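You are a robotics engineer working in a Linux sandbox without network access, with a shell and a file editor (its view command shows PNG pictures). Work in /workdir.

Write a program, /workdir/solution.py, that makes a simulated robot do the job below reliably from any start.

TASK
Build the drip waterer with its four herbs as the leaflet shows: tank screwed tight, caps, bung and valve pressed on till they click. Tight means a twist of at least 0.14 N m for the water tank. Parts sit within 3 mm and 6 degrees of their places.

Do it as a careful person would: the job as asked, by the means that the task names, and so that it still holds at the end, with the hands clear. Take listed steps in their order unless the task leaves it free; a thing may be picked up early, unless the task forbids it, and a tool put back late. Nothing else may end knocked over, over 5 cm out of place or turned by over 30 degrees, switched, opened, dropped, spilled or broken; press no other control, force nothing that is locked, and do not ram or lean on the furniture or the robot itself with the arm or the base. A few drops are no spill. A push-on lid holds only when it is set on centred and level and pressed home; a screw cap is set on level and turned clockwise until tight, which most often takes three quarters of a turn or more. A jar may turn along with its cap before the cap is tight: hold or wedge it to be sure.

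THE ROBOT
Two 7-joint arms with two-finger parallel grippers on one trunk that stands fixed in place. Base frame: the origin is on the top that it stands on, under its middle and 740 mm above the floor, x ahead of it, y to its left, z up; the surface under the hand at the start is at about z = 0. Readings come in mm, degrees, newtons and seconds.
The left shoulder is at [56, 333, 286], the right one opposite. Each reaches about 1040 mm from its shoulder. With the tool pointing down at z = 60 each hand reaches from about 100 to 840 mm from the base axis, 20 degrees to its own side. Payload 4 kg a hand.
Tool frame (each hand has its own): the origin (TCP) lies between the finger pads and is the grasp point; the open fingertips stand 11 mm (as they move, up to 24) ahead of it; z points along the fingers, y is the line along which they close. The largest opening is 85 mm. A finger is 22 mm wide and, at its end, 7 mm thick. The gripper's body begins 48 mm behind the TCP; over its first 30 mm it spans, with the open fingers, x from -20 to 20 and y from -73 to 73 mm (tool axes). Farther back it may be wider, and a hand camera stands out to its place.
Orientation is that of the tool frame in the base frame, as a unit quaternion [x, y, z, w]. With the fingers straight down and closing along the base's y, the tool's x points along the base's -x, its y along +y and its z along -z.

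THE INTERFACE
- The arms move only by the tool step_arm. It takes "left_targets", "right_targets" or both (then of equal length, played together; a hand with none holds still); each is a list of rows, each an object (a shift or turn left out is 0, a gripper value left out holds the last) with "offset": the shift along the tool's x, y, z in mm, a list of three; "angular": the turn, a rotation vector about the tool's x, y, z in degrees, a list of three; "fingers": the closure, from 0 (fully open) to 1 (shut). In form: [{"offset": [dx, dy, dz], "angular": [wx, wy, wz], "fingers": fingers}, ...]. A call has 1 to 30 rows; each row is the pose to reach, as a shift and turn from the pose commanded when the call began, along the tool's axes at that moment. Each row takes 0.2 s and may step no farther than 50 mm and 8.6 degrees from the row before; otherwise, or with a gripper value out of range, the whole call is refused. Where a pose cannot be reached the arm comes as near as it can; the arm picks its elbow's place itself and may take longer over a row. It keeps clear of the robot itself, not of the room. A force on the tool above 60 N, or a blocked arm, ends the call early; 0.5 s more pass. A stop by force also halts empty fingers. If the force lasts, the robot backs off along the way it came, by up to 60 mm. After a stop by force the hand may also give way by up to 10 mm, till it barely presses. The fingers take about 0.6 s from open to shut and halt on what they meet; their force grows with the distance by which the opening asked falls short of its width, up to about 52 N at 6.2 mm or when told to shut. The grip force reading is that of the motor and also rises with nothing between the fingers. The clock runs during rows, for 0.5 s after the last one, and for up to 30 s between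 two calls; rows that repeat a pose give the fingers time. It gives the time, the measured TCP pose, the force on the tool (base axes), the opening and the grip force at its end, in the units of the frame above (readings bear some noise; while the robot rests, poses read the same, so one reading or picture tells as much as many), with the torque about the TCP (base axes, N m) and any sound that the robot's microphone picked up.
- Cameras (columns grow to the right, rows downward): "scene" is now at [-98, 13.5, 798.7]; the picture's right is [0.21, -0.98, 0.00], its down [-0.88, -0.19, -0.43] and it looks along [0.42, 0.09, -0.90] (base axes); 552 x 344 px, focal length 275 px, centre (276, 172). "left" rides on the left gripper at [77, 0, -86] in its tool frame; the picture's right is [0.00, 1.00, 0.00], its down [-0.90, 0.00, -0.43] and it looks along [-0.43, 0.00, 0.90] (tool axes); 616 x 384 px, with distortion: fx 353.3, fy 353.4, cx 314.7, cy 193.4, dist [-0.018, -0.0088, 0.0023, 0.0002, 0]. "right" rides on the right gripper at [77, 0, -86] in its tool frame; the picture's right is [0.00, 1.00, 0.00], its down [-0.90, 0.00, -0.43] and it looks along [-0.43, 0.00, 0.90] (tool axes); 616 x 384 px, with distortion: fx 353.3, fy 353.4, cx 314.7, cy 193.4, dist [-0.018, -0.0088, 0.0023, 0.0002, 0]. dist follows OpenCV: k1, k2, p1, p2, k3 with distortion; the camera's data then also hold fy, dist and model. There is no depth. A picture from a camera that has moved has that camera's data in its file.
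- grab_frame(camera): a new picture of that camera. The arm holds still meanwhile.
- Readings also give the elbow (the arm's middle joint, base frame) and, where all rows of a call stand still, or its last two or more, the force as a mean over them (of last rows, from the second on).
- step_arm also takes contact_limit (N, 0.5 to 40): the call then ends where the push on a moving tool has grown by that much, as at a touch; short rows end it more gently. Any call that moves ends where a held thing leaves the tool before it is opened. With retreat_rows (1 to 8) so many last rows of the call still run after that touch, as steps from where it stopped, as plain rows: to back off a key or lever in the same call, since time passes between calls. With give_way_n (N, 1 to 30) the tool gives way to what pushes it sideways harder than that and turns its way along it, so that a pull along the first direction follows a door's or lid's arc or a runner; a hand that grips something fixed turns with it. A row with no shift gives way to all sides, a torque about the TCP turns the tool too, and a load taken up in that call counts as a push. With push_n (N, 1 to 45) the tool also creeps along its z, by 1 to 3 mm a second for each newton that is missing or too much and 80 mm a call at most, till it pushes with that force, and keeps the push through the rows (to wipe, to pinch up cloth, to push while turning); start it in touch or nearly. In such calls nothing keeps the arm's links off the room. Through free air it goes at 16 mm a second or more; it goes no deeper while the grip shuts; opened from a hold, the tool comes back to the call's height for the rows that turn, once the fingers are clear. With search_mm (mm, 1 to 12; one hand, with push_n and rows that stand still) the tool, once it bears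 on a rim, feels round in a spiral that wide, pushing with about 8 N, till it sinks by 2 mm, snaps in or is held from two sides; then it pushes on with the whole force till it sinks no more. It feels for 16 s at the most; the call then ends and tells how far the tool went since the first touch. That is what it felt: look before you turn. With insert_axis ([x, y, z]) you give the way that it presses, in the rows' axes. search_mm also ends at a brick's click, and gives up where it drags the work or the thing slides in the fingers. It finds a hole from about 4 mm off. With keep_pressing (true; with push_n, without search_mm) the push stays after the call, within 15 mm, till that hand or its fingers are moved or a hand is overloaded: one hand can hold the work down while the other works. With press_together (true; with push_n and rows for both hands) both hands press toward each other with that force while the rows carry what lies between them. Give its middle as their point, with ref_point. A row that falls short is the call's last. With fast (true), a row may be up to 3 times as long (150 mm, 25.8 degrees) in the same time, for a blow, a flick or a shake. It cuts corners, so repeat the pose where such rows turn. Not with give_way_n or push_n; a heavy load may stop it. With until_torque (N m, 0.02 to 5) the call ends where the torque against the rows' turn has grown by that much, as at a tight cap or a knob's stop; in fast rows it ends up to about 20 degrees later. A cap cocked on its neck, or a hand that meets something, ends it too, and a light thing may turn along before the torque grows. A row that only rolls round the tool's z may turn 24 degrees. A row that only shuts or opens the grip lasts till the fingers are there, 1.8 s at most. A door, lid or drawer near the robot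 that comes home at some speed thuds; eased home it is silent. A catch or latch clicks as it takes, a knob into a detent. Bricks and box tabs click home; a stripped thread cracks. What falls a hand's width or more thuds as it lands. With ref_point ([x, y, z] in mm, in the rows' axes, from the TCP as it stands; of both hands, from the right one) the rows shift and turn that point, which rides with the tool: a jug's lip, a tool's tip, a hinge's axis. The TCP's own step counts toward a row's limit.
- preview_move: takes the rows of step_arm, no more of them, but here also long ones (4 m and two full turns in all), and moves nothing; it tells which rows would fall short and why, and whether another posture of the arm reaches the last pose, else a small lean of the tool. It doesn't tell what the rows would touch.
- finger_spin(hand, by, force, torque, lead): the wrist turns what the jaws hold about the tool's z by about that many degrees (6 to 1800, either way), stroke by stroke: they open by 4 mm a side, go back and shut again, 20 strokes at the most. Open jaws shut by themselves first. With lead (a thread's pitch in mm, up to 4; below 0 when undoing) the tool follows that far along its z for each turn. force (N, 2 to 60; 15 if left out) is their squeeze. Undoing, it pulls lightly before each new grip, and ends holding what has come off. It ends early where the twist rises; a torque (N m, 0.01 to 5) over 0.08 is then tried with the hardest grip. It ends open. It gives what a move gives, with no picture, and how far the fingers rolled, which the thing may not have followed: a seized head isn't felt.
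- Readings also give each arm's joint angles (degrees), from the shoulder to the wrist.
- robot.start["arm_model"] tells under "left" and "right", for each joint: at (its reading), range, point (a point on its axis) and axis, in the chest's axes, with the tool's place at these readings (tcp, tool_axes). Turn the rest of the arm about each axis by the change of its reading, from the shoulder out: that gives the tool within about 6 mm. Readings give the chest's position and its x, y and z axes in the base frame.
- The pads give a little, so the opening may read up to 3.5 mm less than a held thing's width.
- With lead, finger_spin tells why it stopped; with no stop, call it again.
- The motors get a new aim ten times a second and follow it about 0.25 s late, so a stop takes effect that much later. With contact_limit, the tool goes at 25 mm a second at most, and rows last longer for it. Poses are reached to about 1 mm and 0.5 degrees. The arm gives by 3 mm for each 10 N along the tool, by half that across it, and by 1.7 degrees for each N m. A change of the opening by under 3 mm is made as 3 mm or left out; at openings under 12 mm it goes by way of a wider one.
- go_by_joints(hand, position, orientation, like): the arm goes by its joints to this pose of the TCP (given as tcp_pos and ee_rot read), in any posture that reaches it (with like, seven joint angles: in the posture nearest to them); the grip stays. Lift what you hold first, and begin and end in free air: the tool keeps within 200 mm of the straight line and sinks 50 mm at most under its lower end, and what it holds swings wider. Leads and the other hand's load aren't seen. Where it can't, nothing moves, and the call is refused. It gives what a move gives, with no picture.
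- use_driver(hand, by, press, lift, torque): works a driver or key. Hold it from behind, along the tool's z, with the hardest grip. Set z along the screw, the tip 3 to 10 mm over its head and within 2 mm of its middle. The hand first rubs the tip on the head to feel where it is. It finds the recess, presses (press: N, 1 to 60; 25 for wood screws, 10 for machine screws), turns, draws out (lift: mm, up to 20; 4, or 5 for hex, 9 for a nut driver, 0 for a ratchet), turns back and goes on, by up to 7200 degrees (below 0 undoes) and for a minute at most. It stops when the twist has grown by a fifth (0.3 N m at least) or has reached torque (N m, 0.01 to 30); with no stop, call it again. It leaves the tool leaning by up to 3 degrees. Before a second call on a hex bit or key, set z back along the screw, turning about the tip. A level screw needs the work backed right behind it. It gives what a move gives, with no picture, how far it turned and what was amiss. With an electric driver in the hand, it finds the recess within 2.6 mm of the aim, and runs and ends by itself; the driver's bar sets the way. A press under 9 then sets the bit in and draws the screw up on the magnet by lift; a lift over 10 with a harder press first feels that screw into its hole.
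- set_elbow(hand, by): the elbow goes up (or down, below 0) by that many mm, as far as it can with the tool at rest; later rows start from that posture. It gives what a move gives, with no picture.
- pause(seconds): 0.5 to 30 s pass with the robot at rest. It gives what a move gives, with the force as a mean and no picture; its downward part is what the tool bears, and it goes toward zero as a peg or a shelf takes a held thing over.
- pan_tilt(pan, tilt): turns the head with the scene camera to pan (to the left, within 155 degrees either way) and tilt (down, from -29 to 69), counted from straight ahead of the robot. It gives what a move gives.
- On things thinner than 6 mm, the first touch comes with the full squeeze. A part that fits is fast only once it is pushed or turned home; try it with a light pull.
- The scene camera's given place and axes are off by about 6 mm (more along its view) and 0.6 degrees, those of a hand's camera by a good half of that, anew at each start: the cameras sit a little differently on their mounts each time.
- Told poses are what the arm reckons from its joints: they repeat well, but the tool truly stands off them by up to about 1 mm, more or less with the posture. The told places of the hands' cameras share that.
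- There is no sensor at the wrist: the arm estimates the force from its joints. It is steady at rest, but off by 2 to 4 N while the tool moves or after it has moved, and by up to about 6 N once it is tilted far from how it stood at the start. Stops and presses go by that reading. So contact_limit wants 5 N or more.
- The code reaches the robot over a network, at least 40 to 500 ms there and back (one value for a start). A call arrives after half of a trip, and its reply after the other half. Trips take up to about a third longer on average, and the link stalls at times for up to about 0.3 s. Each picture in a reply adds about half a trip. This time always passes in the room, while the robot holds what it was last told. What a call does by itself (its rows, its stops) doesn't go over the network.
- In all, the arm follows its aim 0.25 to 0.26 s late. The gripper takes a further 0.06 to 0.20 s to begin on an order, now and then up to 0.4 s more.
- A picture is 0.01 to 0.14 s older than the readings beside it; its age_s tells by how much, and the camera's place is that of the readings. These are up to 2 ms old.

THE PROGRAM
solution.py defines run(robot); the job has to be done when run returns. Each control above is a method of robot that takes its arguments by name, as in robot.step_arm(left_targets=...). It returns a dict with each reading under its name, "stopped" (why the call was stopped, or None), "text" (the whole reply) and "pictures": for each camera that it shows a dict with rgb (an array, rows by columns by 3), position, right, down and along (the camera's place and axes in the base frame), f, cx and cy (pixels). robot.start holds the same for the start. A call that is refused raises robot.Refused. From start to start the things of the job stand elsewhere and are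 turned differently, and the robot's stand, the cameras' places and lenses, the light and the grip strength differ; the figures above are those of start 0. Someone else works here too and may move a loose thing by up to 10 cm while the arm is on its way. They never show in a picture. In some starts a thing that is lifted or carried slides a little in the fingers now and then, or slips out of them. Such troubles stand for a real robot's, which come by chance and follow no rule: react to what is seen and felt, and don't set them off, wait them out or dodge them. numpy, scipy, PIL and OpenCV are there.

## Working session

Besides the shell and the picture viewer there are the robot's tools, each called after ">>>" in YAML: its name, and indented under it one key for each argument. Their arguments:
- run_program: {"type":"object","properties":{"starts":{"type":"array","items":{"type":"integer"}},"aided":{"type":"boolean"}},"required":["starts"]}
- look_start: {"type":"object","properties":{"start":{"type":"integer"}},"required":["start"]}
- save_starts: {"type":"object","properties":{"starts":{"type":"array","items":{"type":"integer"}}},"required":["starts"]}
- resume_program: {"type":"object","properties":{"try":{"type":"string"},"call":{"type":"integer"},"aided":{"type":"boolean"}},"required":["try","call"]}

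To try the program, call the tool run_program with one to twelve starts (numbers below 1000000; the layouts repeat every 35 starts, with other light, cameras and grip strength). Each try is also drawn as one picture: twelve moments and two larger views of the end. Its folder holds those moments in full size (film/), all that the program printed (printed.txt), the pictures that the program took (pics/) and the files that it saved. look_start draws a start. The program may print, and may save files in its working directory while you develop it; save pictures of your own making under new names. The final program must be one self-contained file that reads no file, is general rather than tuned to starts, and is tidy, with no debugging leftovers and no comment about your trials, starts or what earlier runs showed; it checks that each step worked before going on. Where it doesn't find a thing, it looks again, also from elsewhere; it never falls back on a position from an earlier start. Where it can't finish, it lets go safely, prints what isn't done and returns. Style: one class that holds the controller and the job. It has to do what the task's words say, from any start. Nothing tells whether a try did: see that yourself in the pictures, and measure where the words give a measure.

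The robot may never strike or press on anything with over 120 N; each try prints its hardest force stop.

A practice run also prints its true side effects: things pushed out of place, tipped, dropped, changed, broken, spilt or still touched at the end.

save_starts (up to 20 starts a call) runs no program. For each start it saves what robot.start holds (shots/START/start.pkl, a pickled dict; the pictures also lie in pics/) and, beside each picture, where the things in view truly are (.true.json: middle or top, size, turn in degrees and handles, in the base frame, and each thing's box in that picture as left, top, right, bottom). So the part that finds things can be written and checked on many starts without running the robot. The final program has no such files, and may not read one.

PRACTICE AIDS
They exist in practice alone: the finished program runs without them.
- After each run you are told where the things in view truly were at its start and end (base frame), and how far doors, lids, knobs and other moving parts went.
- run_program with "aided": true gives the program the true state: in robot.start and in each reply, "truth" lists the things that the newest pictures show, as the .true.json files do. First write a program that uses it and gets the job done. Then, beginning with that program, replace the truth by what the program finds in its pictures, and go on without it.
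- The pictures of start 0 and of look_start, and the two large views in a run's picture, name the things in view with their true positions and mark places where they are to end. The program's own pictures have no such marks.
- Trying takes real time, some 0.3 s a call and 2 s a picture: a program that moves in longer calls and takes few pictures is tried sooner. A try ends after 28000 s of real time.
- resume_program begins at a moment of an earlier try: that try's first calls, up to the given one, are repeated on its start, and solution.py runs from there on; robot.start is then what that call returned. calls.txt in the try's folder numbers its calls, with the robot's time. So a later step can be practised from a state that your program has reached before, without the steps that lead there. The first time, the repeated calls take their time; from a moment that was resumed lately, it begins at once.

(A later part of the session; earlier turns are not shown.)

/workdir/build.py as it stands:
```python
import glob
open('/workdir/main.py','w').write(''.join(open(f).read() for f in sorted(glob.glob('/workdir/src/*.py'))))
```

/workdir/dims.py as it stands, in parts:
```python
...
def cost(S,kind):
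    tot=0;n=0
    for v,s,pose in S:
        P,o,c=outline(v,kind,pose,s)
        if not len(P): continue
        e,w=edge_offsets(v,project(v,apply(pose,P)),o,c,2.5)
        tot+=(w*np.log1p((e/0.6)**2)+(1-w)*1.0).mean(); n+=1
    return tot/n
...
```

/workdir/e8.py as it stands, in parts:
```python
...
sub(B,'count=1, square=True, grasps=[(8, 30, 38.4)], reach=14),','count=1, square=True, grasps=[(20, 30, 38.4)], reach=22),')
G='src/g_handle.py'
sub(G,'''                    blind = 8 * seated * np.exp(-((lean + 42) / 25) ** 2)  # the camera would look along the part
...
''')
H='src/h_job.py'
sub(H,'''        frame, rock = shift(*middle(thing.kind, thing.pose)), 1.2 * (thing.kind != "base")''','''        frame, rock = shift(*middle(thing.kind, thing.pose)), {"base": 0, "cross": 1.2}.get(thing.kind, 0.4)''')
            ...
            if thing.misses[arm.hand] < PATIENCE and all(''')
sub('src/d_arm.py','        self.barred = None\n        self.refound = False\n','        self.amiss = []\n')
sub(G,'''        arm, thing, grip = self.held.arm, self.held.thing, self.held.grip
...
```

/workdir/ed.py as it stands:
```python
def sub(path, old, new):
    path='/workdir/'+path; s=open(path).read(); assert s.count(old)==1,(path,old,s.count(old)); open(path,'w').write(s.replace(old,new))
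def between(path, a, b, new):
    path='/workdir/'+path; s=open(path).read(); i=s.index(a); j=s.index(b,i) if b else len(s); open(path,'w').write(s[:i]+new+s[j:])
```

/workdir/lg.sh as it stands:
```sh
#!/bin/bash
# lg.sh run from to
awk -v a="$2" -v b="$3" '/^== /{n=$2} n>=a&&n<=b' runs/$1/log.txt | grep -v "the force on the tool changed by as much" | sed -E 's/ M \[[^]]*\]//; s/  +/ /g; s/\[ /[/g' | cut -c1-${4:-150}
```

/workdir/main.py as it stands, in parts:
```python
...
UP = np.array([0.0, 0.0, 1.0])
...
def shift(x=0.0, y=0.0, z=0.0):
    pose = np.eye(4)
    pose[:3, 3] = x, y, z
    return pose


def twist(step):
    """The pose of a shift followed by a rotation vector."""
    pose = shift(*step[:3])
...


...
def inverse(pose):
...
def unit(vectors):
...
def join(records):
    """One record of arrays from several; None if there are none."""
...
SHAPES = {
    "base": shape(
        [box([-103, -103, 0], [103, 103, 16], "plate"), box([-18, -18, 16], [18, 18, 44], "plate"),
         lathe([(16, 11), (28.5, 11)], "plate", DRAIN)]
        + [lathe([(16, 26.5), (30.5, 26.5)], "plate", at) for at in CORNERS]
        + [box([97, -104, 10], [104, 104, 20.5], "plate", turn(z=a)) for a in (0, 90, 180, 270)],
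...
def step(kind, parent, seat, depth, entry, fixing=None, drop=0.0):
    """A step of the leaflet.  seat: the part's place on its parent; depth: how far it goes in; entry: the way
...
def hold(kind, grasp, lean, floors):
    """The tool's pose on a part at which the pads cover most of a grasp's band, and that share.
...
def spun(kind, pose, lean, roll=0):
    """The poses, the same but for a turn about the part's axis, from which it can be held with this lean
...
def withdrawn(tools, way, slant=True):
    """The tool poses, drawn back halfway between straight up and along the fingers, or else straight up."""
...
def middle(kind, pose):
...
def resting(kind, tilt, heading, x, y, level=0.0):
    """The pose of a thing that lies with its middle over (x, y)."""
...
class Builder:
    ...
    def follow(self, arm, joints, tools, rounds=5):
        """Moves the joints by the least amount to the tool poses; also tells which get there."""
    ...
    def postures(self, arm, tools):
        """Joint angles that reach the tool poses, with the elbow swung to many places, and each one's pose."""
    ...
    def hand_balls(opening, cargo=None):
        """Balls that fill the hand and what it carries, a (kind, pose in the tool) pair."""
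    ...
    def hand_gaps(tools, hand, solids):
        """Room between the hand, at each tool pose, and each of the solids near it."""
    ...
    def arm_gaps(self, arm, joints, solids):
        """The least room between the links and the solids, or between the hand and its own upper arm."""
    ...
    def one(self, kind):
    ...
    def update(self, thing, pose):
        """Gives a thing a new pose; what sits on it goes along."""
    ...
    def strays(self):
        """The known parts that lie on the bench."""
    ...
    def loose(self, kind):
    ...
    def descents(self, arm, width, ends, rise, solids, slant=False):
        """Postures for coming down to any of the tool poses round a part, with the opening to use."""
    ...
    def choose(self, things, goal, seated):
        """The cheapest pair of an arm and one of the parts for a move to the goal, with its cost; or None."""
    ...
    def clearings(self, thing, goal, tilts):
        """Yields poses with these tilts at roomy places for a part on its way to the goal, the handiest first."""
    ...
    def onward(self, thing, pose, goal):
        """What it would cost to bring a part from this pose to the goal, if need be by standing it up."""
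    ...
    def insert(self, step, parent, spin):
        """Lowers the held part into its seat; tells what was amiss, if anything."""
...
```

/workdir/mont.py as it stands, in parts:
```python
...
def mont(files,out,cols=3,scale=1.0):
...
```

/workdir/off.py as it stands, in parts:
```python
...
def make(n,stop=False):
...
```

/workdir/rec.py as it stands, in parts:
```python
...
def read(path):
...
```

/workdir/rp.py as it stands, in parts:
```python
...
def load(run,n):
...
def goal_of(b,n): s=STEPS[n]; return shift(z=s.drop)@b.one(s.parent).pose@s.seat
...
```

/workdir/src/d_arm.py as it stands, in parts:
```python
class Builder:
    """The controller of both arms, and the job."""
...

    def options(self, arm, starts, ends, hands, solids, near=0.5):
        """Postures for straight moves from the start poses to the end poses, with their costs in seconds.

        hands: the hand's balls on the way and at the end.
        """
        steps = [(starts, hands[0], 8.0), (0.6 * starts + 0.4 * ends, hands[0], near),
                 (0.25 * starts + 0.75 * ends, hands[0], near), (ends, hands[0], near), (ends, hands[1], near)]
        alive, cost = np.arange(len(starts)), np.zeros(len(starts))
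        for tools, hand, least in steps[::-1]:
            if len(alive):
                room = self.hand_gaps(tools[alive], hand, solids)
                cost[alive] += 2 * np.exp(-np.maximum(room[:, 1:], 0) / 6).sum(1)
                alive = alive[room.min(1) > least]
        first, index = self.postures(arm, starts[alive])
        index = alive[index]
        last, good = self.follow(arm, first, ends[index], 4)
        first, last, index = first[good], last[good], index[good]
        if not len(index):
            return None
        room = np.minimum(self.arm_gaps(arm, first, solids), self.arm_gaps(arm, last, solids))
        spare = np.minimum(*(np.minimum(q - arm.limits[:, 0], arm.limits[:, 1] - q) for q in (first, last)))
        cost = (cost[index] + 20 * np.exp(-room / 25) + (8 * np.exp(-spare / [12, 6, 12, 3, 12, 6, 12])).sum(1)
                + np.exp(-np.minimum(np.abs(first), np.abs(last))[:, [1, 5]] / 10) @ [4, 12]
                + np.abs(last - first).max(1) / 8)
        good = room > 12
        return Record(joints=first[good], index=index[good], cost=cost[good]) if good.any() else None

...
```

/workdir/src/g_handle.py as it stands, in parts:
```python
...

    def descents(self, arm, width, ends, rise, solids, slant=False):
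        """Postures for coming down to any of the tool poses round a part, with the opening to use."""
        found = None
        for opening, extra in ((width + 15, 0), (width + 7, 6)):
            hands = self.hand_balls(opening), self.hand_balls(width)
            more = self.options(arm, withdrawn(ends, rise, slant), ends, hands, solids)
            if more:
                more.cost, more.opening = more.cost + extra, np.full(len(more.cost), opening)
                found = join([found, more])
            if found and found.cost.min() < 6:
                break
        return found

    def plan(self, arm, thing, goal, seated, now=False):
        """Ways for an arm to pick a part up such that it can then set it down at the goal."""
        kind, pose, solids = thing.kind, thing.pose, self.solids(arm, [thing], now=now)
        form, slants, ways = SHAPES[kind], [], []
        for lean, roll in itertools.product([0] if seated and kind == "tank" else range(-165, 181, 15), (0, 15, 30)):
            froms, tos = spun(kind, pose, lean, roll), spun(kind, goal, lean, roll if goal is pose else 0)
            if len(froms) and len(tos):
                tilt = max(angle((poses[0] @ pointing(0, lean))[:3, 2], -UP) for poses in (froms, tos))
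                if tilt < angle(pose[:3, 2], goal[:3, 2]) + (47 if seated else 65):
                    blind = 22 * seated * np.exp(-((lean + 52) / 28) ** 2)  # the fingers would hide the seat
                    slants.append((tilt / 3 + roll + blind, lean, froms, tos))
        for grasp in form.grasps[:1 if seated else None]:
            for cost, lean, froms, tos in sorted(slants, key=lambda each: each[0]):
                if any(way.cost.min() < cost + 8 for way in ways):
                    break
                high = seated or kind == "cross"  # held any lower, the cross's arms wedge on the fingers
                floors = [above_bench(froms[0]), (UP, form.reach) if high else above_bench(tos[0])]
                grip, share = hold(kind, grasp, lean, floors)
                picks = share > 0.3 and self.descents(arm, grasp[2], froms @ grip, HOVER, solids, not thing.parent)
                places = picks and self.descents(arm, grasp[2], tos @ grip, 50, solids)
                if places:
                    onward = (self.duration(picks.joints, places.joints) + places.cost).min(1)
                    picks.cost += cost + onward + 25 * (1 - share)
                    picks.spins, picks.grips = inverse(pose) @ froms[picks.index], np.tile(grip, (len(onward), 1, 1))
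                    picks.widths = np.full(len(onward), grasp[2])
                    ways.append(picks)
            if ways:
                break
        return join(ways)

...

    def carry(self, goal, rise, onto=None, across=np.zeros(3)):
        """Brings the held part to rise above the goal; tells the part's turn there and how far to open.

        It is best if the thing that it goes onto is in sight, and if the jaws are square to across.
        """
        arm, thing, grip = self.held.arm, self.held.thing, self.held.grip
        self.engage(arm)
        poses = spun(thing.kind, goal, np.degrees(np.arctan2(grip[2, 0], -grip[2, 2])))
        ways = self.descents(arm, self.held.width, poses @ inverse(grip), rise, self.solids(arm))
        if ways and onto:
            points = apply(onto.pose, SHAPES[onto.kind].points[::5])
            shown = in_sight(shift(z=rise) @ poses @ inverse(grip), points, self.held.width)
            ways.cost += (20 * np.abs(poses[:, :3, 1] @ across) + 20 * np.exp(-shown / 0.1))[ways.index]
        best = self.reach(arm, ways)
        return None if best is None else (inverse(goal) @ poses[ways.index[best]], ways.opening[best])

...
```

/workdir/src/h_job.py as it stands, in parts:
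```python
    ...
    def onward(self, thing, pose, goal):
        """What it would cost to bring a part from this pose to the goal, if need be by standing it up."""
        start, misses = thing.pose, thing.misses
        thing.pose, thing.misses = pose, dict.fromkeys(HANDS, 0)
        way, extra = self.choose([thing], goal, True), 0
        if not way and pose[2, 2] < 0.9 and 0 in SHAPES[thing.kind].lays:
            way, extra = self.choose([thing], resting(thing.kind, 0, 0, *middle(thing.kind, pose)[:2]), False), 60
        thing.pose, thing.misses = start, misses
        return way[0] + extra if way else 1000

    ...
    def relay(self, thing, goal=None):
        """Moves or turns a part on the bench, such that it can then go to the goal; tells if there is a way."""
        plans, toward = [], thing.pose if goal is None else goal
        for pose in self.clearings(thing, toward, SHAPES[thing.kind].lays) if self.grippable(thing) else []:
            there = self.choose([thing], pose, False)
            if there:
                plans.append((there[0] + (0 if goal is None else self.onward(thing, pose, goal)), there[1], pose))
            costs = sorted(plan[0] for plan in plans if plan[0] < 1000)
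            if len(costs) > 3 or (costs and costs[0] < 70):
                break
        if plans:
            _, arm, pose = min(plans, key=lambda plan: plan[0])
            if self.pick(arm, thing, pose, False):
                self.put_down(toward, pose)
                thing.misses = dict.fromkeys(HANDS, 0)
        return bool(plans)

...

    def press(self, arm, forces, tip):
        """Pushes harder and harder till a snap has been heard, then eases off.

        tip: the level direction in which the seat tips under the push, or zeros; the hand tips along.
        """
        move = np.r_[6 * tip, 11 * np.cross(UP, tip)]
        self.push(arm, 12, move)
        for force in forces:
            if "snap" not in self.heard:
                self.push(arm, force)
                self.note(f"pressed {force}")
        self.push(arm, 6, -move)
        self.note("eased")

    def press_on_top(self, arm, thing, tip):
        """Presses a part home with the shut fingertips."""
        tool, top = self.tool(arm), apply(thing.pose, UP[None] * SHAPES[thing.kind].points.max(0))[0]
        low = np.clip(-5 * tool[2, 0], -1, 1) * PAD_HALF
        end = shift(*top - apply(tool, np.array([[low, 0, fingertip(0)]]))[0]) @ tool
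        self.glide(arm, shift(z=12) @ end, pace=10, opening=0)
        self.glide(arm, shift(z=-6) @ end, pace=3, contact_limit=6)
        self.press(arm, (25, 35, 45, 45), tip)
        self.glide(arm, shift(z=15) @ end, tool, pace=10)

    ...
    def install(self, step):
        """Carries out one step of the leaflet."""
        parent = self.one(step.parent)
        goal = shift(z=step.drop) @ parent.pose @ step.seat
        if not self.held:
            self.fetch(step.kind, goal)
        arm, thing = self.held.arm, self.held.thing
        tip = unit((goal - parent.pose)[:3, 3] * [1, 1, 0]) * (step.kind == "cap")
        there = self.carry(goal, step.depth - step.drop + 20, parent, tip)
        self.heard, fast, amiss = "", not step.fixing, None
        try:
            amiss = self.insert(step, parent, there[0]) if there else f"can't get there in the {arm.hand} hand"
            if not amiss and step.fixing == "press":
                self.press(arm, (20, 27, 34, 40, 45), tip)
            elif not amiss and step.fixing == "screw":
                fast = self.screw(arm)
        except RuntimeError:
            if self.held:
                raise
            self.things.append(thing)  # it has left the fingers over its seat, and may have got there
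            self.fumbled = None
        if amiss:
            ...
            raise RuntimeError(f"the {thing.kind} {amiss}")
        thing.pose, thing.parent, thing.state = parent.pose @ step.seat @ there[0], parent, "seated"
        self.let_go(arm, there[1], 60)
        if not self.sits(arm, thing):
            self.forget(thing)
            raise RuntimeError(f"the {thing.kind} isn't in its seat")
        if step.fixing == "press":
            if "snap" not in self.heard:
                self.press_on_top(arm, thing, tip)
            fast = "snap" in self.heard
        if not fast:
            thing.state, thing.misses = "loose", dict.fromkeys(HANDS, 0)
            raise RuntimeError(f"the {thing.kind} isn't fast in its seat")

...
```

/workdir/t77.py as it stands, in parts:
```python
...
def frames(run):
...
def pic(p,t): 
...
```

```bash
cd /workdir; ./lg.sh 038_start98 10 13 190 | grep -v "fit_held"| head -90; cat pf.py
```

```text
== 10 dripper call 292 t 568.5 cpu 58
 pick right dripper [565.1 -682.7 6.2] seated
 picked True o 14.3 tilt 11
 [311] held dripper slide [-0.1 0.2 0.1 -0.1 -0.3 -0.2] err [0.1 -0.1 -0.6] 1
 [311] locate cross sup 1.00 n 104 ch [-0. -0.2 -0.4 0.2 -0.1 -0. ] at [302.1 -436.1 168.6] err [0.1 -0.1 -0.4] (88.0, 0)
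 left 10.2 | t 616.0 right [352.6, -514.9, 205.1] F [-0.5, -3.1, -1.5] o 14.3
 [316] sits dripper sup 0.82 n 51 ch [0.8 -0.6 -0.6 -1.4 0.1 0. ] at [359.2 -496.3 167.1] err [0.2 -0.3 -0.9] (160.0, 0)
== 11 cap call 316 t 619.5 cpu 61
 pick right cap [127.4 -761.7 10. ] seated
 picked True o 24.5 tilt 0
 [329] held cap slide [0.1 -0.1 -0.1 -0. 0.7 -0. ] err [-0.6 -0.8 -0.3] 0
 [329] locate cross sup 0.88 n 214 ch [-0.6 -0.3 -0.2 -0.3 0.3 0.1] at [301.5 -436.4 168.8] err [-0.5 -0.4 -0.2] (88.0, 0)
 left -1.2 | t 650.7 right [241.2, -493.2, 203.7] F [0.7, 1.7, 3.4] o 24.5
 pressed 20 | t 654.7 right [237.0, -499.4, 191.8] F [-5.8, -3.2, 16.1] o 24.5
 [334] heard: snap
 pressed 27 | t 656.7 right [237.0, -499.7, 188.8] F [-6.7, -7.3, 25.6] o 24.5
 eased | t 658.7 right [241.6, -494.0, 194.2] F [-3.3, -3.2, 7.3] o 24.5
 [338] sits cap sup 0.92 n 118 ch [1.3 0.6 2. -2.3 2.2 0. ] at [243.3 -492.2 190.8] err [0.3 0.8 1.8] (148.0, 0)
== 12 cap call 338 t 663.8 cpu 65
 pick right cap [213.2 -723.2 10. ] seated
 picked True o 24.8 tilt 0
 [350] held cap slide [0.2 -0.1 -0. -0. 0.6 0. ] err [-0.4 -0.2 -0.1] 0
 [350] locate cross sup 0.99 n 67 ch [0.5 0. 0.5 0.5 0. 0.4] at [302. -436.4 169.5] err [-1. -0.4 0.5] (89.0, 0)
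 left -0.9 | t 693.2 right [246.1, -378.3, 203.6] F [1.1, 1.6, 2.3] o 24.8
 [354] heard: snap
 pressed 20 | t 697.2 right [241.5, -371.8, 191.3] F [-8.1, 5.8, 17.8] o 24.8
 eased | t 699.3 right [246.2, -378.1, 195.3] F [-6.4, 5.0, 9.5] o 24.8
 [358] sits cap sup 0.98 n 122 ch [-0.1 1.1 2.5 -2.4 -2.7 0. ] at [245.1 -376.1 191.3] err [-0.9 0.9 2.3] (19.0, 0)
== 13 cap call 358 t 704.0 cpu 70
 pick right cap [563.3 -820.2 10. ] seated
 picked True o 24.8 tilt 0
 [374] heard: thud
 [374] stopped (right hand): the held thing left the tool; the commanded pose is now the measured one
Trying again, as the cap slipped out of the fingers.
 DROP cap tool [419.4 -418.3 322.1] call 374 dt 11.6
 DROP lies ([246.0, -377.0, 189.0], 0) base [301.7 -436.3]
== 13 cap call 378 t 745.9 cpu 74
 pick right cap [80.4 -464.4 10. ] seated
 picked True o 24.8 tilt 30
 [393] held cap slide [0.1 -0. -0.2 -0. 0. 0. ] err [-0.5 -0.3 -0.5] 0
 [393] locate cross sup 0.96 n 217 ch [0.7 -0.4 0.8 -0. -0.1 -0.4] at [302.7 -436.8 169.8] err [-0.3 -0.8 0.8] (88.0, 0)
 left -0.1 | t 782.9 right [364.3, -378.4, 207.8] F [0.6, -0.6, 1.6] o 24.8
 pressed 20 | t 787.0 right [371.2, -371.4, 193.5] F [6.7, 4.2, 17.4] o 24.8
 [398] heard: snap
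 pressed 27 | t 789.0 right [372.6, -369.6, 189.3] F [8.5, 9.7, 23.2] o 24.8
 eased | t 791.0 right [365.9, -376.4, 194.7] F [7.1, 9.0, 11.3] o 24.8
 [402] sits cap sup 0.90 n 107 ch [0.2 1. 1.2 -2. 1.7 0. ] at [362.5 -379.4 190. ] err [0.5 0.6 1. ] (11.0, 0)
"""pf.py run[:n,n] ... : draws the logged fits (by picture number or kind) into tmp/a.png"""
from vt import *
import sys
ims=[]
for a in sys.argv[1:]:
    run,sel=a.split(':'); sel=sel.split(',')
    for r in fits('runs/'+run):
        if (str(r.n) in sel or r.kind in sel or f'{r.n}{r.kind}' in sel or f'{r.who}.{r.kind}' in sel) and not (r.who=='fit_held' and r.spread[0]>1):
            ims.append(label(draw(r.view,[(r.kind,r.fit.pose)],r.solids,size=(300,230),pad=22),f'{run[4:]} {r.n} {r.who[:4]} {r.fit.support:.2f}'))
mont(ims[:20],'tmp/a.png',min(5,len(ims)))
```

```bash
cd /workdir; cat > t83.py <<'E'
from t77 import *
import sys
run=sys.argv[1]; lo,hi=int(sys.argv[2]),int(sys.argv[3]); name=sys.argv[4]; ims=[]
for n,p,T in frames(run):
    if lo<=n<=hi:
        print(n,[(list(map(int,t['centre'])),t['tilt']) for t in T if name in t['name']]); ims.append(cv2.resize(pic(p,str(n)),(462,288)))
mont(ims[:12],'tmp/a.png',3)
E
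python3 t83.py 038_start65 300 360 herb; python3 - <<'E'
import sys; sys.path.insert(0,'/workdir')
import rec,numpy as np
st,L=rec.read('/workdir/runs/038_start65')
for n in range(300,342):
    name,k,r=L[n-1]
    if name!='grab_frame': print(n,name,r['right_tcp_pos'],np.round(r['right_joint angles']),r['right_wrist_force'],r['right_elbow'],r.get('heard'))
E
```

```text
307 [([214, -507, 58], 0), ([199, -391, 58], 0), ([314, -376, 58], 0)]
319 [([215, -371, 54], 56), ([321, -382, 58], 0)]
331 []
341 [([363, -639, 26], 79), ([306, -490, 55], 55), ([215, -371, 54], 56), ([321, -382, 58], 0)]
345 [([363, -639, 26], 79), ([306, -490, 55], 55), ([215, -371, 54], 56), ([321, -382, 58], 0)]
348 [([363, -639, 26], 79), ([306, -490, 55], 55), ([215, -371, 54], 56), ([321, -382, 58], 0)]
350 [([306, -490, 55], 55), ([215, -371, 54], 56), ([321, -382, 58], 0)]
353 [([363, -639, 26], 79), ([306, -490, 55], 55), ([215, -371, 54], 56), ([321, -382, 58], 0)]
357 [([363, -639, 26], 79), ([306, -490, 55], 55), ([215, -371, 54], 56), ([321, -382, 58], 0)]
300 step_arm [384.2, -880.5, 26.5] [-44.  64.  38.  60. -37.  67.  65.] [0.3, -0.1, 2.1] [328.9, -600.1, 464.0] None
301 step_arm [383.9, -880.2, 121.1] [-44.  58.  41.  56. -35.  77.  62.] [-0.4, -0.1, 0.4] [314.0, -583.0, 506.9] None
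302 go_by_joints [392.7, -784.8, 186.7] [-40.  43.  34.  71. -28.  74.  48.] [0.8, -0.2, 1.6] [278.1, -519.1, 591.8] None
303 go_by_joints [384.6, -669.7, 234.7] [-37.  27.  24.  87. -20.  72.  33.] [0.9, -1.0, 1.5] [213.0, -451.9, 658.8] None
304 go_by_joints [349.1, -552.8, 262.4] [-32.  12.  17. 103. -14.  70.  19.] [0.1, -0.3, 1.5] [134.2, -382.9, 697.1] None
305 go_by_joints [283.0, -453.8, 265.3] [-24.  -3.  12. 118.  -7.  67.   4.] [1.0, 0.1, -0.6] [38.2, -326.1, 706.0] None
306 go_by_joints [196.5, -393.3, 240.2] [-26. -18.  -0. 134.  -0.  65.  -9.] [-0.5, -0.2, 0.8] [-59.9, -276.3, 685.9] None
308 step_arm [199.0, -391.9, 224.2] [-27. -16.  -2. 136.  -0.  61. -12.] [0.7, -0.1, 0.4] [-43.0, -284.0, 691.0] None
309 step_arm [199.0, -391.1, 204.4] [-27. -13.  -2. 138.  -1.  56. -12.] [0.2, -0.8, 0.7] [-28.1, -291.8, 695.1] None
310 step_arm [194.6, -387.9, 198.4] [-27. -22.  -4. 145.  -0.  50. -15.] [-2.0, 2.5, 3.8] [-86.0, -263.1, 675.0] None
311 step_arm [195.3, -387.9, 195.1] [-67. -26. -26. 145. -16.  52.  15.] [1.6, 4.6, 3.6] [-16.1, -162.1, 663.9] None
312 step_arm [195.6, -388.3, 195.2] [-68. -26. -26. 145. -16.  52.  15.] [2.3, 3.8, 2.9] [-16.1, -162.1, 663.9] None
313 step_arm [195.4, -388.4, 194.9] [-79. -28. -30. 145. -20.  54.  24.] [0.0, 2.6, 4.8] [16.0, -132.0, 655.0] None
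314 step_arm [195.8, -388.3, 194.7] [-79. -28. -30. 145. -20.  54.  24.] [-1.1, 1.5, 5.2] [16.0, -132.0, 655.0] None
315 step_arm [195.8, -388.2, 194.6] [-81. -29. -31. 145. -21.  55.  26.] [-0.1, 1.4, 4.9] [22.0, -126.9, 652.9] None
316 step_arm [201.1, -391.2, 196.2] [-95. -19. -50. 138. -16.  59.  18.] [-1.7, 2.9, 8.0] [63.9, -190.0, 682.9] None
317 step_arm [201.3, -390.5, 197.6] [-94. -19. -50. 137. -16.  60.  18.] [1.1, -0.2, -0.4] [62.7, -188.0, 682.1] None
318 step_arm [201.4, -391.9, 255.3] [-91. -25. -40. 129. -15.  74.  21.] [0.4, -0.2, 1.2] [56.1, -149.1, 666.0] None
320 step_arm [197.0, -390.3, 234.4] [-91. -24. -41. 132. -16.  70.  21.] [-0.7, 0.5, 0.0] [56.1, -156.0, 669.0] None
321 step_arm [196.9, -390.4, 219.5] [-92. -22. -44. 135. -16.  66.  20.] [-0.3, 0.7, 2.4] [59.0, -164.1, 673.1] None
322 step_arm [191.9, -387.0, 214.1] [-84. -33. -28. 142. -21.  62.  30.] [-2.1, 4.0, 7.5] [30.0, -100.9, 637.0] None
323 step_arm [191.3, -386.1, 208.0] [-84. -32. -29. 143. -21.  60.  31.] [-9.2, 8.9, 23.2] [28.9, -103.1, 639.0] snap
324 step_arm [197.2, -391.3, 214.6] [-91. -21. -44. 135. -16.  64.  20.] [-3.0, 3.8, 10.6] [56.2, -173.0, 676.0] None
325 step_arm [203.0, -392.6, 252.6] [-89. -24. -39. 129. -15.  73.  19.] [1.0, 0.5, 0.7] [50.9, -156.0, 668.9] None
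326 go_by_joints [190.6, -495.5, 270.8] [-91.  -0. -46. 116.   6.  77.  16.] [1.0, 1.8, 0.5] [53.1, -322.0, 706.9] None
327 go_by_joints [198.1, -626.1, 257.5] [-99.  21. -57. 102.  25.  79.  16.] [0.6, -0.3, 0.6] [29.0, -476.1, 680.0] None
328 go_by_joints [197.0, -764.0, 210.1] [-105.   44.  -68.   88.   45.   82.   13.] [1.1, -0.1, 1.7] [-25.2, -607.1, 590.8] None
329 go_by_joints [150.4, -885.9, 121.0] [-111.   67.  -77.   75.   65.   85.   11.] [0.3, -0.9, 1.5] [-89.8, -686.0, 454.0] None
330 step_arm [150.7, -885.7, 120.9] [-111.   67.  -77.   75.   65.   85.   10.] [0.3, -0.6, 1.3] [-89.8, -686.0, 454.0] None
332 step_arm [151.1, -884.0, 100.7] [-112.   68.  -76.   76.   66.   82.    9.] [1.3, -0.6, 0.0] [-91.9, -687.8, 447.2] None
333 step_arm [150.6, -884.1, 26.4] [-111.   74.  -72.   79.   71.   76.    6.] [-0.9, 0.2, 1.5] [-96.0, -702.0, 405.3] None
334 step_arm [150.9, -883.9, 26.3] [-112.   74.  -72.   79.   71.   76.    7.] [1.0, 0.1, 1.2] [-96.9, -702.0, 403.9] None
335 step_arm [151.1, -883.9, 121.5] [-112.   67.  -77.   75.   64.   84.   10.] [1.7, 0.5, 0.8] [-91.9, -684.0, 457.0] None
336 go_by_joints [258.4, -808.6, 185.8] [-107.   59.  -82.   84.   57.   81.   13.] [0.7, -0.6, 0.8] [-52.8, -668.9, 509.0] None
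337 go_by_joints [331.3, -704.2, 231.8] [-102.   51.  -88.   93.   50.   78.   17.] [-0.5, 1.3, 1.2] [-20.9, -644.0, 554.1] None
338 go_by_joints [364.4, -585.1, 255.0] [-98.  40. -90. 102.  40.  72.  22.] [0.1, -0.8, 0.2] [11.0, -594.1, 610.0] None
339 go_by_joints [357.1, -470.5, 256.9] [-93.  34. -97. 111.  35.  71.  23.] [0.1, 0.6, 0.6] [35.9, -560.9, 636.9] None
340 go_by_joints [313.2, -377.4, 239.7] [ -88.   26. -101.  120.   28.   68.   27.] [0.7, -0.7, 0.2] [52.9, -508.1, 667.1] None
```

View /workdir/tmp/a.png

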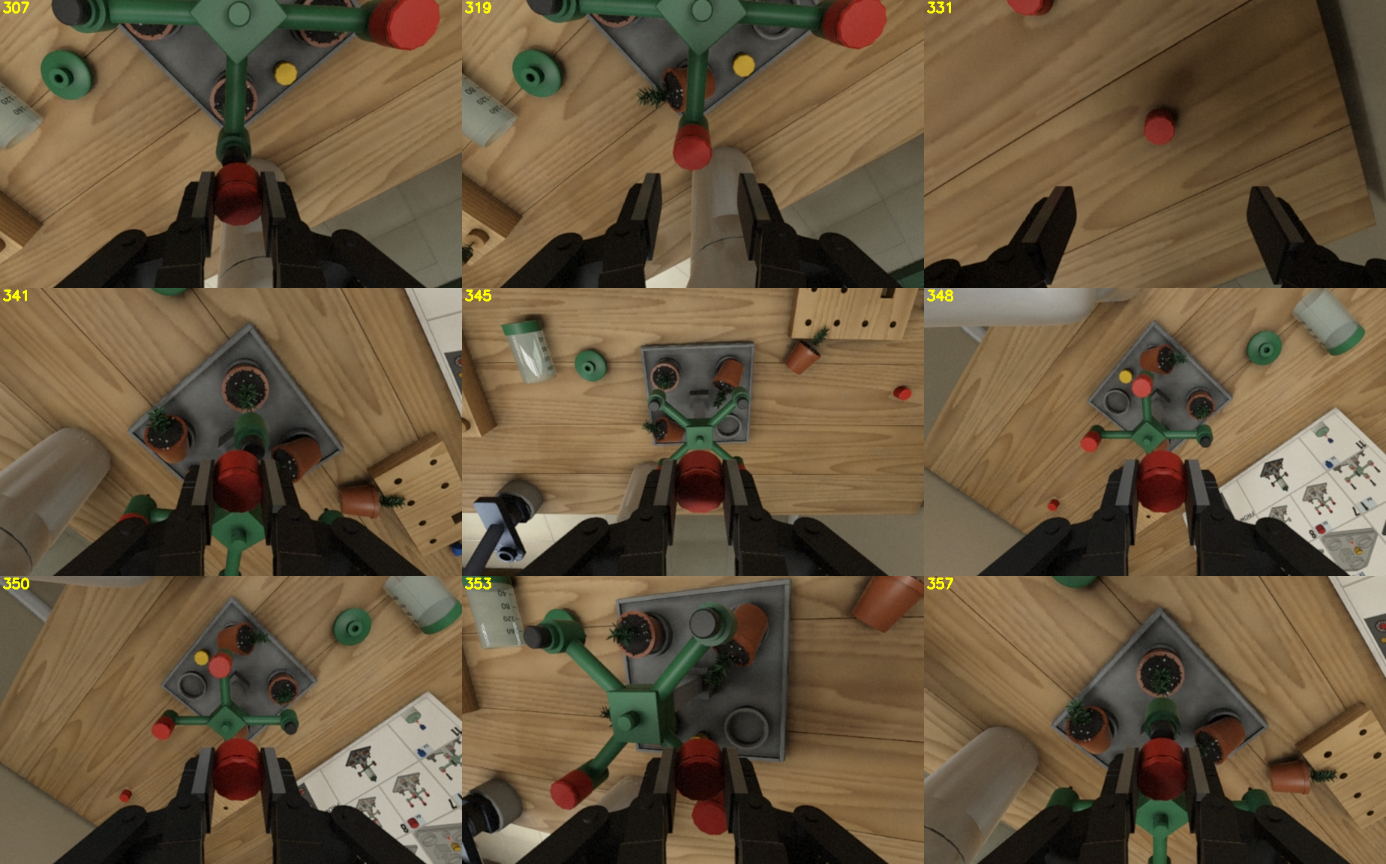

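```bash
cd /workdir; grep -h "DROP" runs/038_*/log.txt runs/035_*/log.txt runs/034_*/log.txt| cut -c1-100 | paste - - | sed -E 's/ +/ /g'; python3 t83.py 038_start98 375 520 "dripper cap" | cut -c1-150 | head -20
```

```text
 DROP lid tool [411.1 126.6 232.9] call 512 dt 5.2	 DROP lies ([381.0, 146.0, 18.0], 144) base [ 308.8 -177.4]
 DROP valve tool [415. 275.3 87.2] call 835 dt 1.6	 DROP lies ([396.0, 283.0, 9.0], 90) base [223.4 161. ]
 DROP herb tool [ 320.8 -470.2 99.8] call 117 dt 8.6	 DROP lies ([326.0, -451.0, 55.0], 54) base [ 262.4 -413.1]
 DROP cross tool [ 205.3 -180.2 104.7] call 194 dt 1.6	 DROP lies ([205.0, -181.0, 21.0], 0) base [ 301.4 -436. ]
 DROP cap tool [ 419.4 -418.3 322.1] call 374 dt 11.6	 DROP lies ([246.0, -377.0, 189.0], 0) base [ 301.7 -436.3]
 DROP herb tool [ 67.4 -570. 128.9] call 239 dt 1.8	 DROP lies ([102.0, -544.0, 25.0], 81) base [ 309.4 -350.1]
 DROP tank tool [471.3 442.2 155.4] call 506 dt 1.6	 DROP lies ([568.0, 466.0, 30.0], 90) base [347.4 74.2]
 DROP dripper tool [300.1 -67.1 174.5] call 323 dt 4.8	 DROP lies ([301.0, -67.0, 6.0], 85) base [305.5 67.5]
378 [([246, -377, 189], 0)]
383 [([81, -470, 10], 0)]
393 [([243, -493, 189], 0), ([246, -377, 189], 0), ([362, -379, 224], 0)]
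402 [([243, -493, 189], 0), ([246, -377, 189], 0), ([362, -380, 189], 0)]
406 [([243, -493, 189], 0)]
411 [([246, -377, 189], 0), ([362, -380, 189], 0)]
415 [([243, -493, 189], 0)]
421 []
428 [([524, 76, 13], 90)]
433 [([243, -493, 189], 0), ([362, -380, 189], 0)]
437 []
443 [([243, -493, 189], 0), ([246, -377, 189], 0)]
447 []
453 []
459 []
465 []
471 []
477 [([246, -377, 189], 0)]
482 [([246, -377, 189], 0)]
490 [([524, 76, 13], 90)]
```

View /workdir/tmp/a.png

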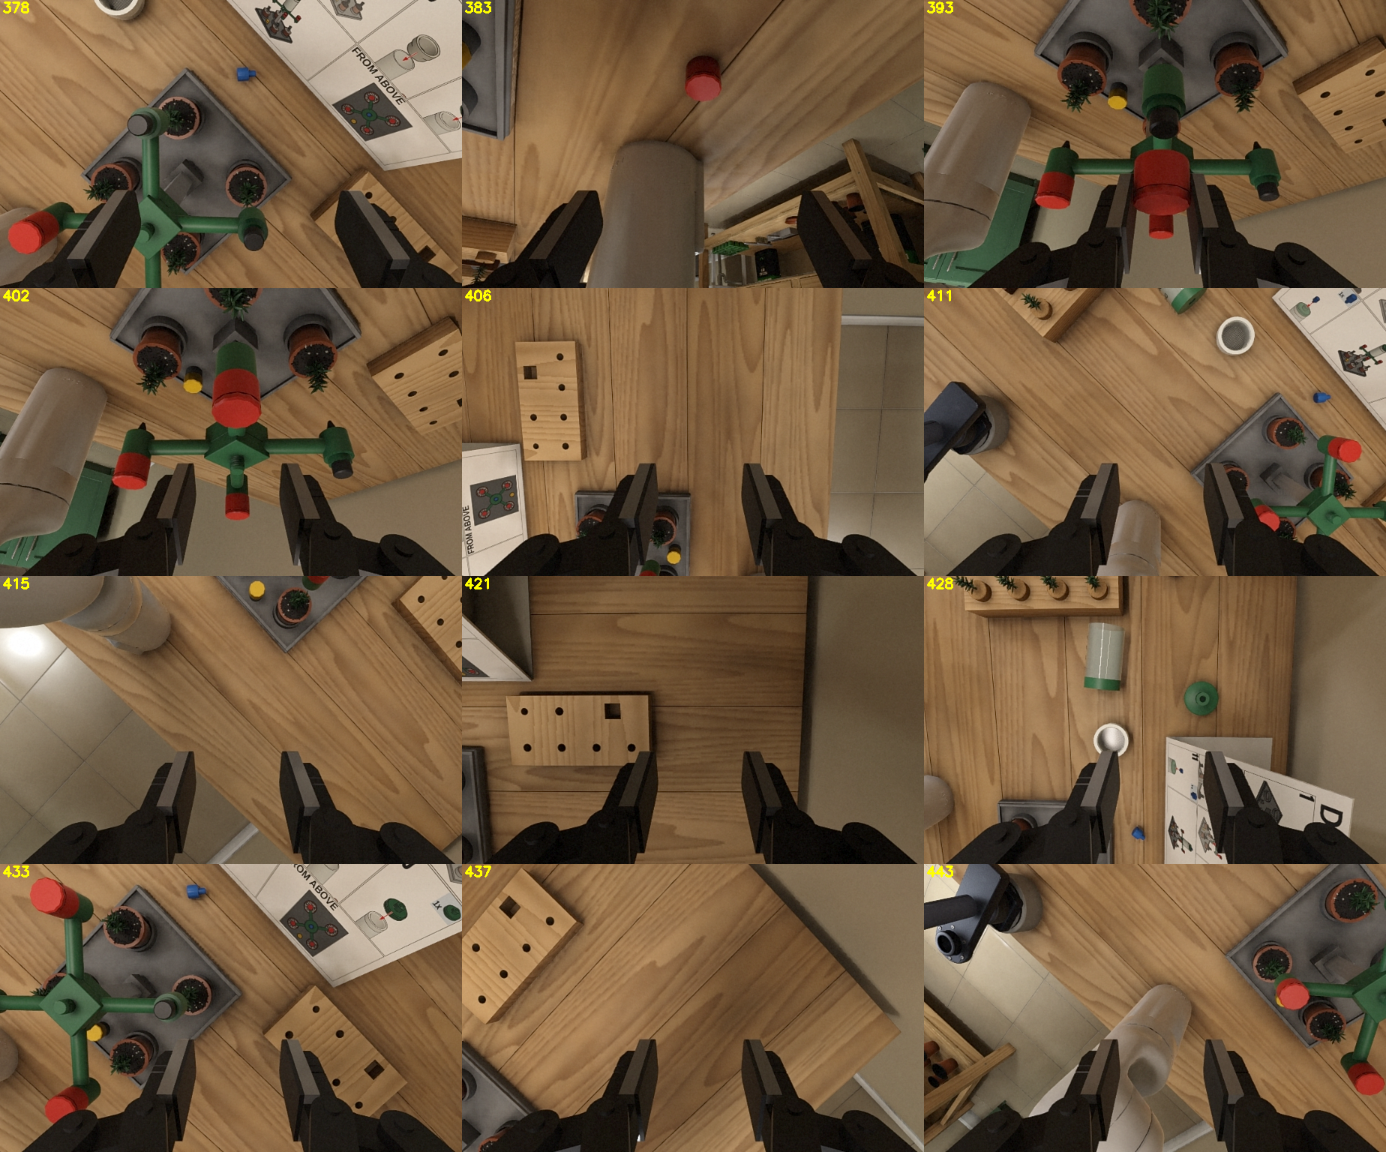

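```bash
cd /workdir; cat > t84.py <<'E'
from rp import *
import time
b=load('038_start86',15); goal=goal_of(b,15); t=b.loose('tank')[0]; print('goal',goal[:3,3],'tank',middle('tank',t.pose),[(x.kind,middle(x.kind,x.pose)[:2].round()) for x in b.strays()])
for arm in b.arms.values():
    solids=b.solids(arm,[t],now=False); g=SHAPES['tank'].grasps[0]
    tos=spun('tank',goal,0); grip,share=hold('tank',g,0,[(UP,40)]); ends=tos@grip; print(arm.hand,ends[0,:3,3],arm.shoulder)
    hands=b.hand_balls(74),b.hand_balls(59); print(' hand room',b.hand_gaps(ends,hands[0],solids).min(1).round())
    q,i=b.postures(arm,withdrawn(ends,50,False)); print(' postures',len(q))
    if len(q):
        l,good=b.follow(arm,q,ends[i],4); print(' good',good.sum(),'room',np.sort(b.arm_gaps(arm,q,solids))[-3:], l[:3].round())
    f=b.descents(arm,59,ends,50,solids); print(' ',f and f.cost.min())
E
OMP_NUM_THREADS=1 python3 t84.py
```

```text
goal [214.7  64.2 178. ] tank [284.3 420.1  29.5] [('tank', array([284., 420.])), ('strainer', array([402., 419.])), ('valve', array([ 377., -337.])), ('lid', array([390., 149.]))]
right [214.7  64.2 255. ] [  60.  -330.   285.8]
 hand room [57. 52. 50. 50. 50. 52. 57. 52. 50. 50. 50. 52. 57. 52. 50. 50. 50. 52. 57. 52. 50. 50. 50. 52.]
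 postures 652
 good 600 room [69.6 69.6 69.6] [[118.  52. 102.  96. -51.  96.  74.]
 [118.  41.  88.  96. -41.  84.  64.]
 [114.  30.  70.  96. -29.  75.  51.]]
  3.0245358508598903
left [214.7  64.2 255. ] [ 60.  330.  285.8]
 hand room [57. 52. 50. 50. 50. 52. 57. 52. 50. 50. 50. 52. 57. 52. 50. 50. 50. 52. 57. 52. 50. 50. 50. 52.]
 postures 640
 good 630 room [80.1 80.1 80.1] [[  10.   62. -119.  112.   52.  103.  137.]
 [   2.   51. -110.  112.   47.   91.  149.]
 [  -3.   39. -100.  112.   39.   80.  162.]]
  3.155138760626847
```

```bash
cd /workdir; cat > t84.py <<'E'
from rp import *
import time
b=load('038_start86',15); goal=goal_of(b,15); t=b.loose('tank')[0]; print(t.pose[:3,2])
for start in (t.pose,resting('tank',90,-90,272,388)):
  t.pose=start; print('from',middle('tank',start),start[:3,2])
  import itertools
  for pose in [resting('tank',0,0,*middle('tank',start)[:2])]+list(itertools.islice(b.clearings(t,goal,(0,90)),20)):
    there=b.choose([t],pose,False); print(middle('tank',pose).round(),pose[:3,2].round(),there and (round(there[0]),there[1].hand,round(b.onward(t,pose,goal))))
E
OMP_NUM_THREADS=1 python3 t84.py
```

```text
[ 0.5 -0.9  0. ]
from [284.3 420.1  29.5] [ 0.5 -0.9  0. ]
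[284. 420.  50.] [0. 0. 1.] (44, 'right', 42)
[272. 388.  50.] [0. 0. 1.] (44, 'right', 1000)
[272. 388.  30.] [1. 0. 0.] (51, 'left', 122)
[272. 388.  30.] [0. 1. 0.] (56, 'left', 138)
[272. 388.  30.] [-1.  0.  0.] (57, 'left', 148)
[272. 388.  30.] [-0. -1.  0.] (34, 'right', 111)
[298. 288.  50.] [0. 0. 1.] (45, 'right', 27)
[298. 288.  30.] [1. 0. 0.] (35, 'right', 130)
[298. 288.  30.] [0. 1. 0.] (57, 'left', 124)
[298. 288.  30.] [-1.  0.  0.] (56, 'left', 147)
[298. 288.  30.] [-0. -1.  0.] (35, 'right', 129)
[398. 312.  50.] [0. 0. 1.] (42, 'right', 39)
[398. 312.  30.] [1. 0. 0.] (49, 'left', 151)
[398. 312.  30.] [0. 1. 0.] (52, 'left', 134)
[398. 312.  30.] [-1.  0.  0.] (38, 'right', 120)
[398. 312.  30.] [-0. -1.  0.] (34, 'right', 106)
[ 222. -162.   50.] [0. 0. 1.] (43, 'right', 31)
[ 222. -162.   30.] [1. 0. 0.] (39, 'right', 115)
[ 222. -162.   30.] [0. 1. 0.] (39, 'right', 122)
[ 222. -162.   30.] [-1.  0.  0.] (49, 'left', 133)
[ 222. -162.   30.] [-0. -1.  0.] (49, 'left', 143)
from [272.  388.   29.5] [ 0. -1.  0.]
[272. 388.  50.] [0. 0. 1.] (51, 'right', 1000)
[272. 388.  50.] [0. 0. 1.] (51, 'right', 1000)
[272. 388.  30.] [1. 0. 0.] (67, 'left', 122)
[272. 388.  30.] [0. 1. 0.] (74, 'left', 138)
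[272. 388.  30.] [-1.  0.  0.] (57, 'left', 148)
[272. 388.  30.] [-0. -1.  0.] (32, 'right', 111)
[298. 288.  50.] [0. 0. 1.] (54, 'right', 27)
[298. 288.  30.] [1. 0. 0.] (37, 'right', 130)
[298. 288.  30.] [0. 1. 0.] (60, 'left', 124)
[298. 288.  30.] [-1.  0.  0.] (31, 'right', 147)
[298. 288.  30.] [-0. -1.  0.] (33, 'right', 129)
[398. 312.  50.] [0. 0. 1.] (55, 'right', 39)
[398. 312.  30.] [1. 0. 0.] (66, 'left', 151)
[398. 312.  30.] [0. 1. 0.] (59, 'left', 134)
[398. 312.  30.] [-1.  0.  0.] (36, 'right', 120)
[398. 312.  30.] [-0. -1.  0.] (33, 'right', 106)
[ 222. -162.   50.] [0. 0. 1.] (51, 'right', 31)
[ 222. -162.   30.] [1. 0. 0.] (40, 'right', 115)
[ 222. -162.   30.] [0. 1. 0.] (40, 'right', 122)
[ 222. -162.   30.] [-1.  0.  0.] (57, 'left', 133)
[ 222. -162.   30.] [-0. -1.  0.] (58, 'left', 143)
```

```bash
cd /workdir; cp -r src tmp/src_038; cat > p2.py <<'E'
from ed import *
# relay
sub('src/h_job.py','''            way, extra = self.choose([thing], resting(thing.kind, 0, 0, *middle(thing.kind, pose)[:2]), False), 60
''','''            upright = resting(thing.kind, 0, 0, *middle(thing.kind, pose)[:2])
            way, extra = self.choose([thing], upright, False), 60 + self.onward(thing, upright, goal)
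''')
sub('src/h_job.py','if len(costs) > 3 or (costs and costs[0] < 70):','if len(costs) > 7 or (costs and costs[0] < 70 + 10 * len(costs)):')
# tipping
sub('src/d_arm.py','''    def options(self, arm, starts, ends, hands, solids, near=0.5):
        """Postures for straight moves from the start poses to the end poses, with their costs in seconds.

        hands: the hand's balls on the way and at the end.
''','''    def options(self, arm, starts, ends, hands, solids, near=0.5, then=np.eye(4)):
        """Postures for straight moves from the start poses to the end poses, with their costs in seconds.

        hands: the hand's balls on the way and at the end; then: a further move that the arm has to be able to make.
''')
sub('src/d_arm.py','''        first, last, index = first[good], last[good], index[good]
''','''        good &= self.follow(arm, last, then @ ends[index], 3)[1]
        first, last, index = first[good], last[good], index[good]
''')
sub('src/g_handle.py','''    def descents(self, arm, width, ends, rise, solids, slant=False):''','''    def tipping(self, kind, goal):
        """The move by which a seat gives way when a part is pressed on: under a cap, the cross tips."""
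        out = unit((goal - self.one("base").pose)[:3, 3] * [1, 1, 0]) * (kind == "cap")
        return np.r_[6 * out, 11 * np.cross(UP, out)]

    def pressing(self, kind, goal):
        """The same as a motion of the whole room, with some to spare."""
        at = shift(*goal[:3, 3])
        return at @ twist(1.2 * self.tipping(kind, goal)) @ shift(z=-15 * (kind == "cap")) @ inverse(at)

    def descents(self, arm, width, ends, rise, solids, slant=False, then=np.eye(4)):''')
sub('src/g_handle.py','ends, hands, solids)\n            if more','ends, hands, solids, then=then)\n            if more')
sub('src/g_handle.py','''        form, slants, ways = SHAPES[kind], [], []
''','''        form, then, slants, ways = SHAPES[kind], self.pressing(kind, goal) if seated else np.eye(4), [], []
''')
sub('src/g_handle.py','tos @ grip, 50, solids)','tos @ grip, 50, solids, then=then)')
sub('src/g_handle.py','''    def carry(self, goal, rise, onto=None, across=np.zeros(3)):
        """Brings the held part to rise above the goal; tells the part's turn there and how far to open.

        It is best if the thing that it goes onto is in sight, and if the jaws are square to across.
''','''    def carry(self, goal, rise, onto=None):
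        """Brings the held part to rise above the goal; tells the part's turn there and how far to open.

        It is best if the thing that it goes onto is in sight, and if the jaws lie along the axis that it tips about.
''')
sub('src/g_handle.py','''        ways = self.descents(arm, self.held.width, poses @ inverse(grip), rise, self.solids(arm))
''','''        then = self.pressing(thing.kind, goal) if onto else np.eye(4)
        ways = self.descents(arm, self.held.width, poses @ inverse(grip), rise, self.solids(arm), then=then)
''')
sub('src/g_handle.py','''            ways.cost += (20 * np.abs(poses[:, :3, 1] @ across) + 20 * np.exp(-shown / 0.1))[ways.index]
''','''            askew = np.abs(poses[:, :3, 1] @ unit(self.tipping(thing.kind, goal)[:3]))
            ways.cost += 20 * (askew + np.exp(-shown / 0.1))[ways.index]
''')
sub('src/h_job.py','''    def press(self, arm, forces, tip):
        """Pushes harder and harder till a snap has been heard, then eases off.

        tip: the level direction in which the seat tips under the push, or zeros; the hand tips along.
        """
        move = np.r_[6 * tip, 11 * np.cross(UP, tip)]
        self.push''','''    def press(self, arm, thing, forces):
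        """Pushes harder and harder, tipping along with the seat, till a snap has been heard; then eases off."""
        move = self.tipping(thing.kind, thing.pose)
        self.push''')
sub('src/h_job.py','def press_on_top(self, arm, thing, tip):','def press_on_top(self, arm, thing):')
sub('src/h_job.py','self.press(arm, (25, 35, 45, 45), tip)','self.press(arm, thing, (25, 35, 45, 45))')
sub('src/h_job.py','self.press(arm, (20, 27, 34, 40, 45), tip)','self.press(arm, thing, (20, 27, 34, 40, 45))')
sub('src/h_job.py','self.press_on_top(arm, thing, tip)','self.press_on_top(arm, thing)')
sub('src/h_job.py','''        tip = unit((goal - parent.pose)[:3, 3] * [1, 1, 0]) * (step.kind == "cap")
        there = self.carry(goal, step.depth - step.drop + 20, parent, tip)''','''        there = self.carry(goal, step.depth - step.drop + 20, parent)''')
E
python3 p2.py; python3 build.py; cat > t85.py <<'E'
from rp import *
import glob,time
for run in sorted(glob.glob('runs/038*'))+sorted(glob.glob('runs/035*')):
    run=run[5:]
    if not os.path.exists(f'runs/{run}/state11.pkl'): continue
    d,k=pickle.load(open(f'runs/{run}/state11.pkl','rb')); b=Builder.__new__(Builder); vars(b).update(d); out=[]
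    for n in range(11,15):
        goal=goal_of(b,n); w=[b.choose([t],goal,True) for t in b.loose('cap')]; out.append(' '.join(f'{x[1].hand[0]}{x[0]:.0f}' if x else '--' for x in w))
    print(run,' | '.join(out))
E
OMP_NUM_THREADS=1 python3 t85.py
```

```text
038_start65 r24 r23 r45 r22 | r28 r26 r45 r26 | r23 r22 r46 r22 | r23 r21 r45 r21
038_start68 l29 r35 l32 l34 | l23 r41 l33 l33 | l24 r39 l34 l34 | l23 r36 l34 l34
038_start69 r22 r24 r24 r26 | r22 r24 r24 r26 | r22 r24 r24 r26 | r21 r23 r24 r26
038_start81 l31 l21 l22 r37 | l32 l23 l23 r37 | l31 l22 l23 r38 | l31 l21 l23 r37
038_start86 l35 l36 l43 l28 | l36 l36 l43 l29 | l37 l36 l45 l29 | l36 l36 l44 l28
038_start87 r24 r28 r61 r32 | r25 r28 -- r32 | r26 r30 l76 r33 | r26 r29 l74 r33
038_start93 r40 r34 r28 r24 | r40 r34 r27 r21 | r41 r35 r26 r21 | r40 r34 r26 r20
038_start94 r29 r30 r26 r28 | r30 r31 r26 r26 | r31 r31 r28 r28 | r29 r30 r24 r23
038_start95 r23 r23 r23 r29 | r27 r27 r27 r29 | r23 r23 r23 r29 | r22 r22 r23 r29
038_start97 r47 r40 r36 r37 | r47 r40 r39 r42 | r47 r41 r37 r37 | r47 r40 r36 r37
038_start98 r23 r24 r33 r25 | r26 r27 r34 r28 | r23 r23 r34 r25 | r22 r23 r34 r23
035_start10 r27 r27 r21 r23 | r30 r31 r25 r26 | r26 r26 r20 r22 | r25 r26 r20 r22
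035_start13 r25 r22 r38 r23 | r24 r22 r38 r24 | r26 r23 r38 r25 | r26 r23 r39 r24
035_start15 r26 r30 r28 r30 | r27 r30 r28 r30 | r36 r30 r28 r30 | r27 r30 r28 r29
035_start21 r31 r25 r25 r21 | r32 r28 r27 r24 | r30 r24 r24 r20 | r30 r23 r25 r20
035_start37 r36 r26 r26 r26 | r36 r25 r26 r26 | r36 r27 r26 r28 | r37 r27 r27 r28
035_start41 r23 r22 r24 r24 | r28 r25 r27 r30 | r24 r23 r25 r26 | r23 r22 r24 r25
035_start44 r25 r28 r27 r33 | r26 r28 r27 r33 | r26 r29 r28 r33 | r25 r28 r27 r32
```

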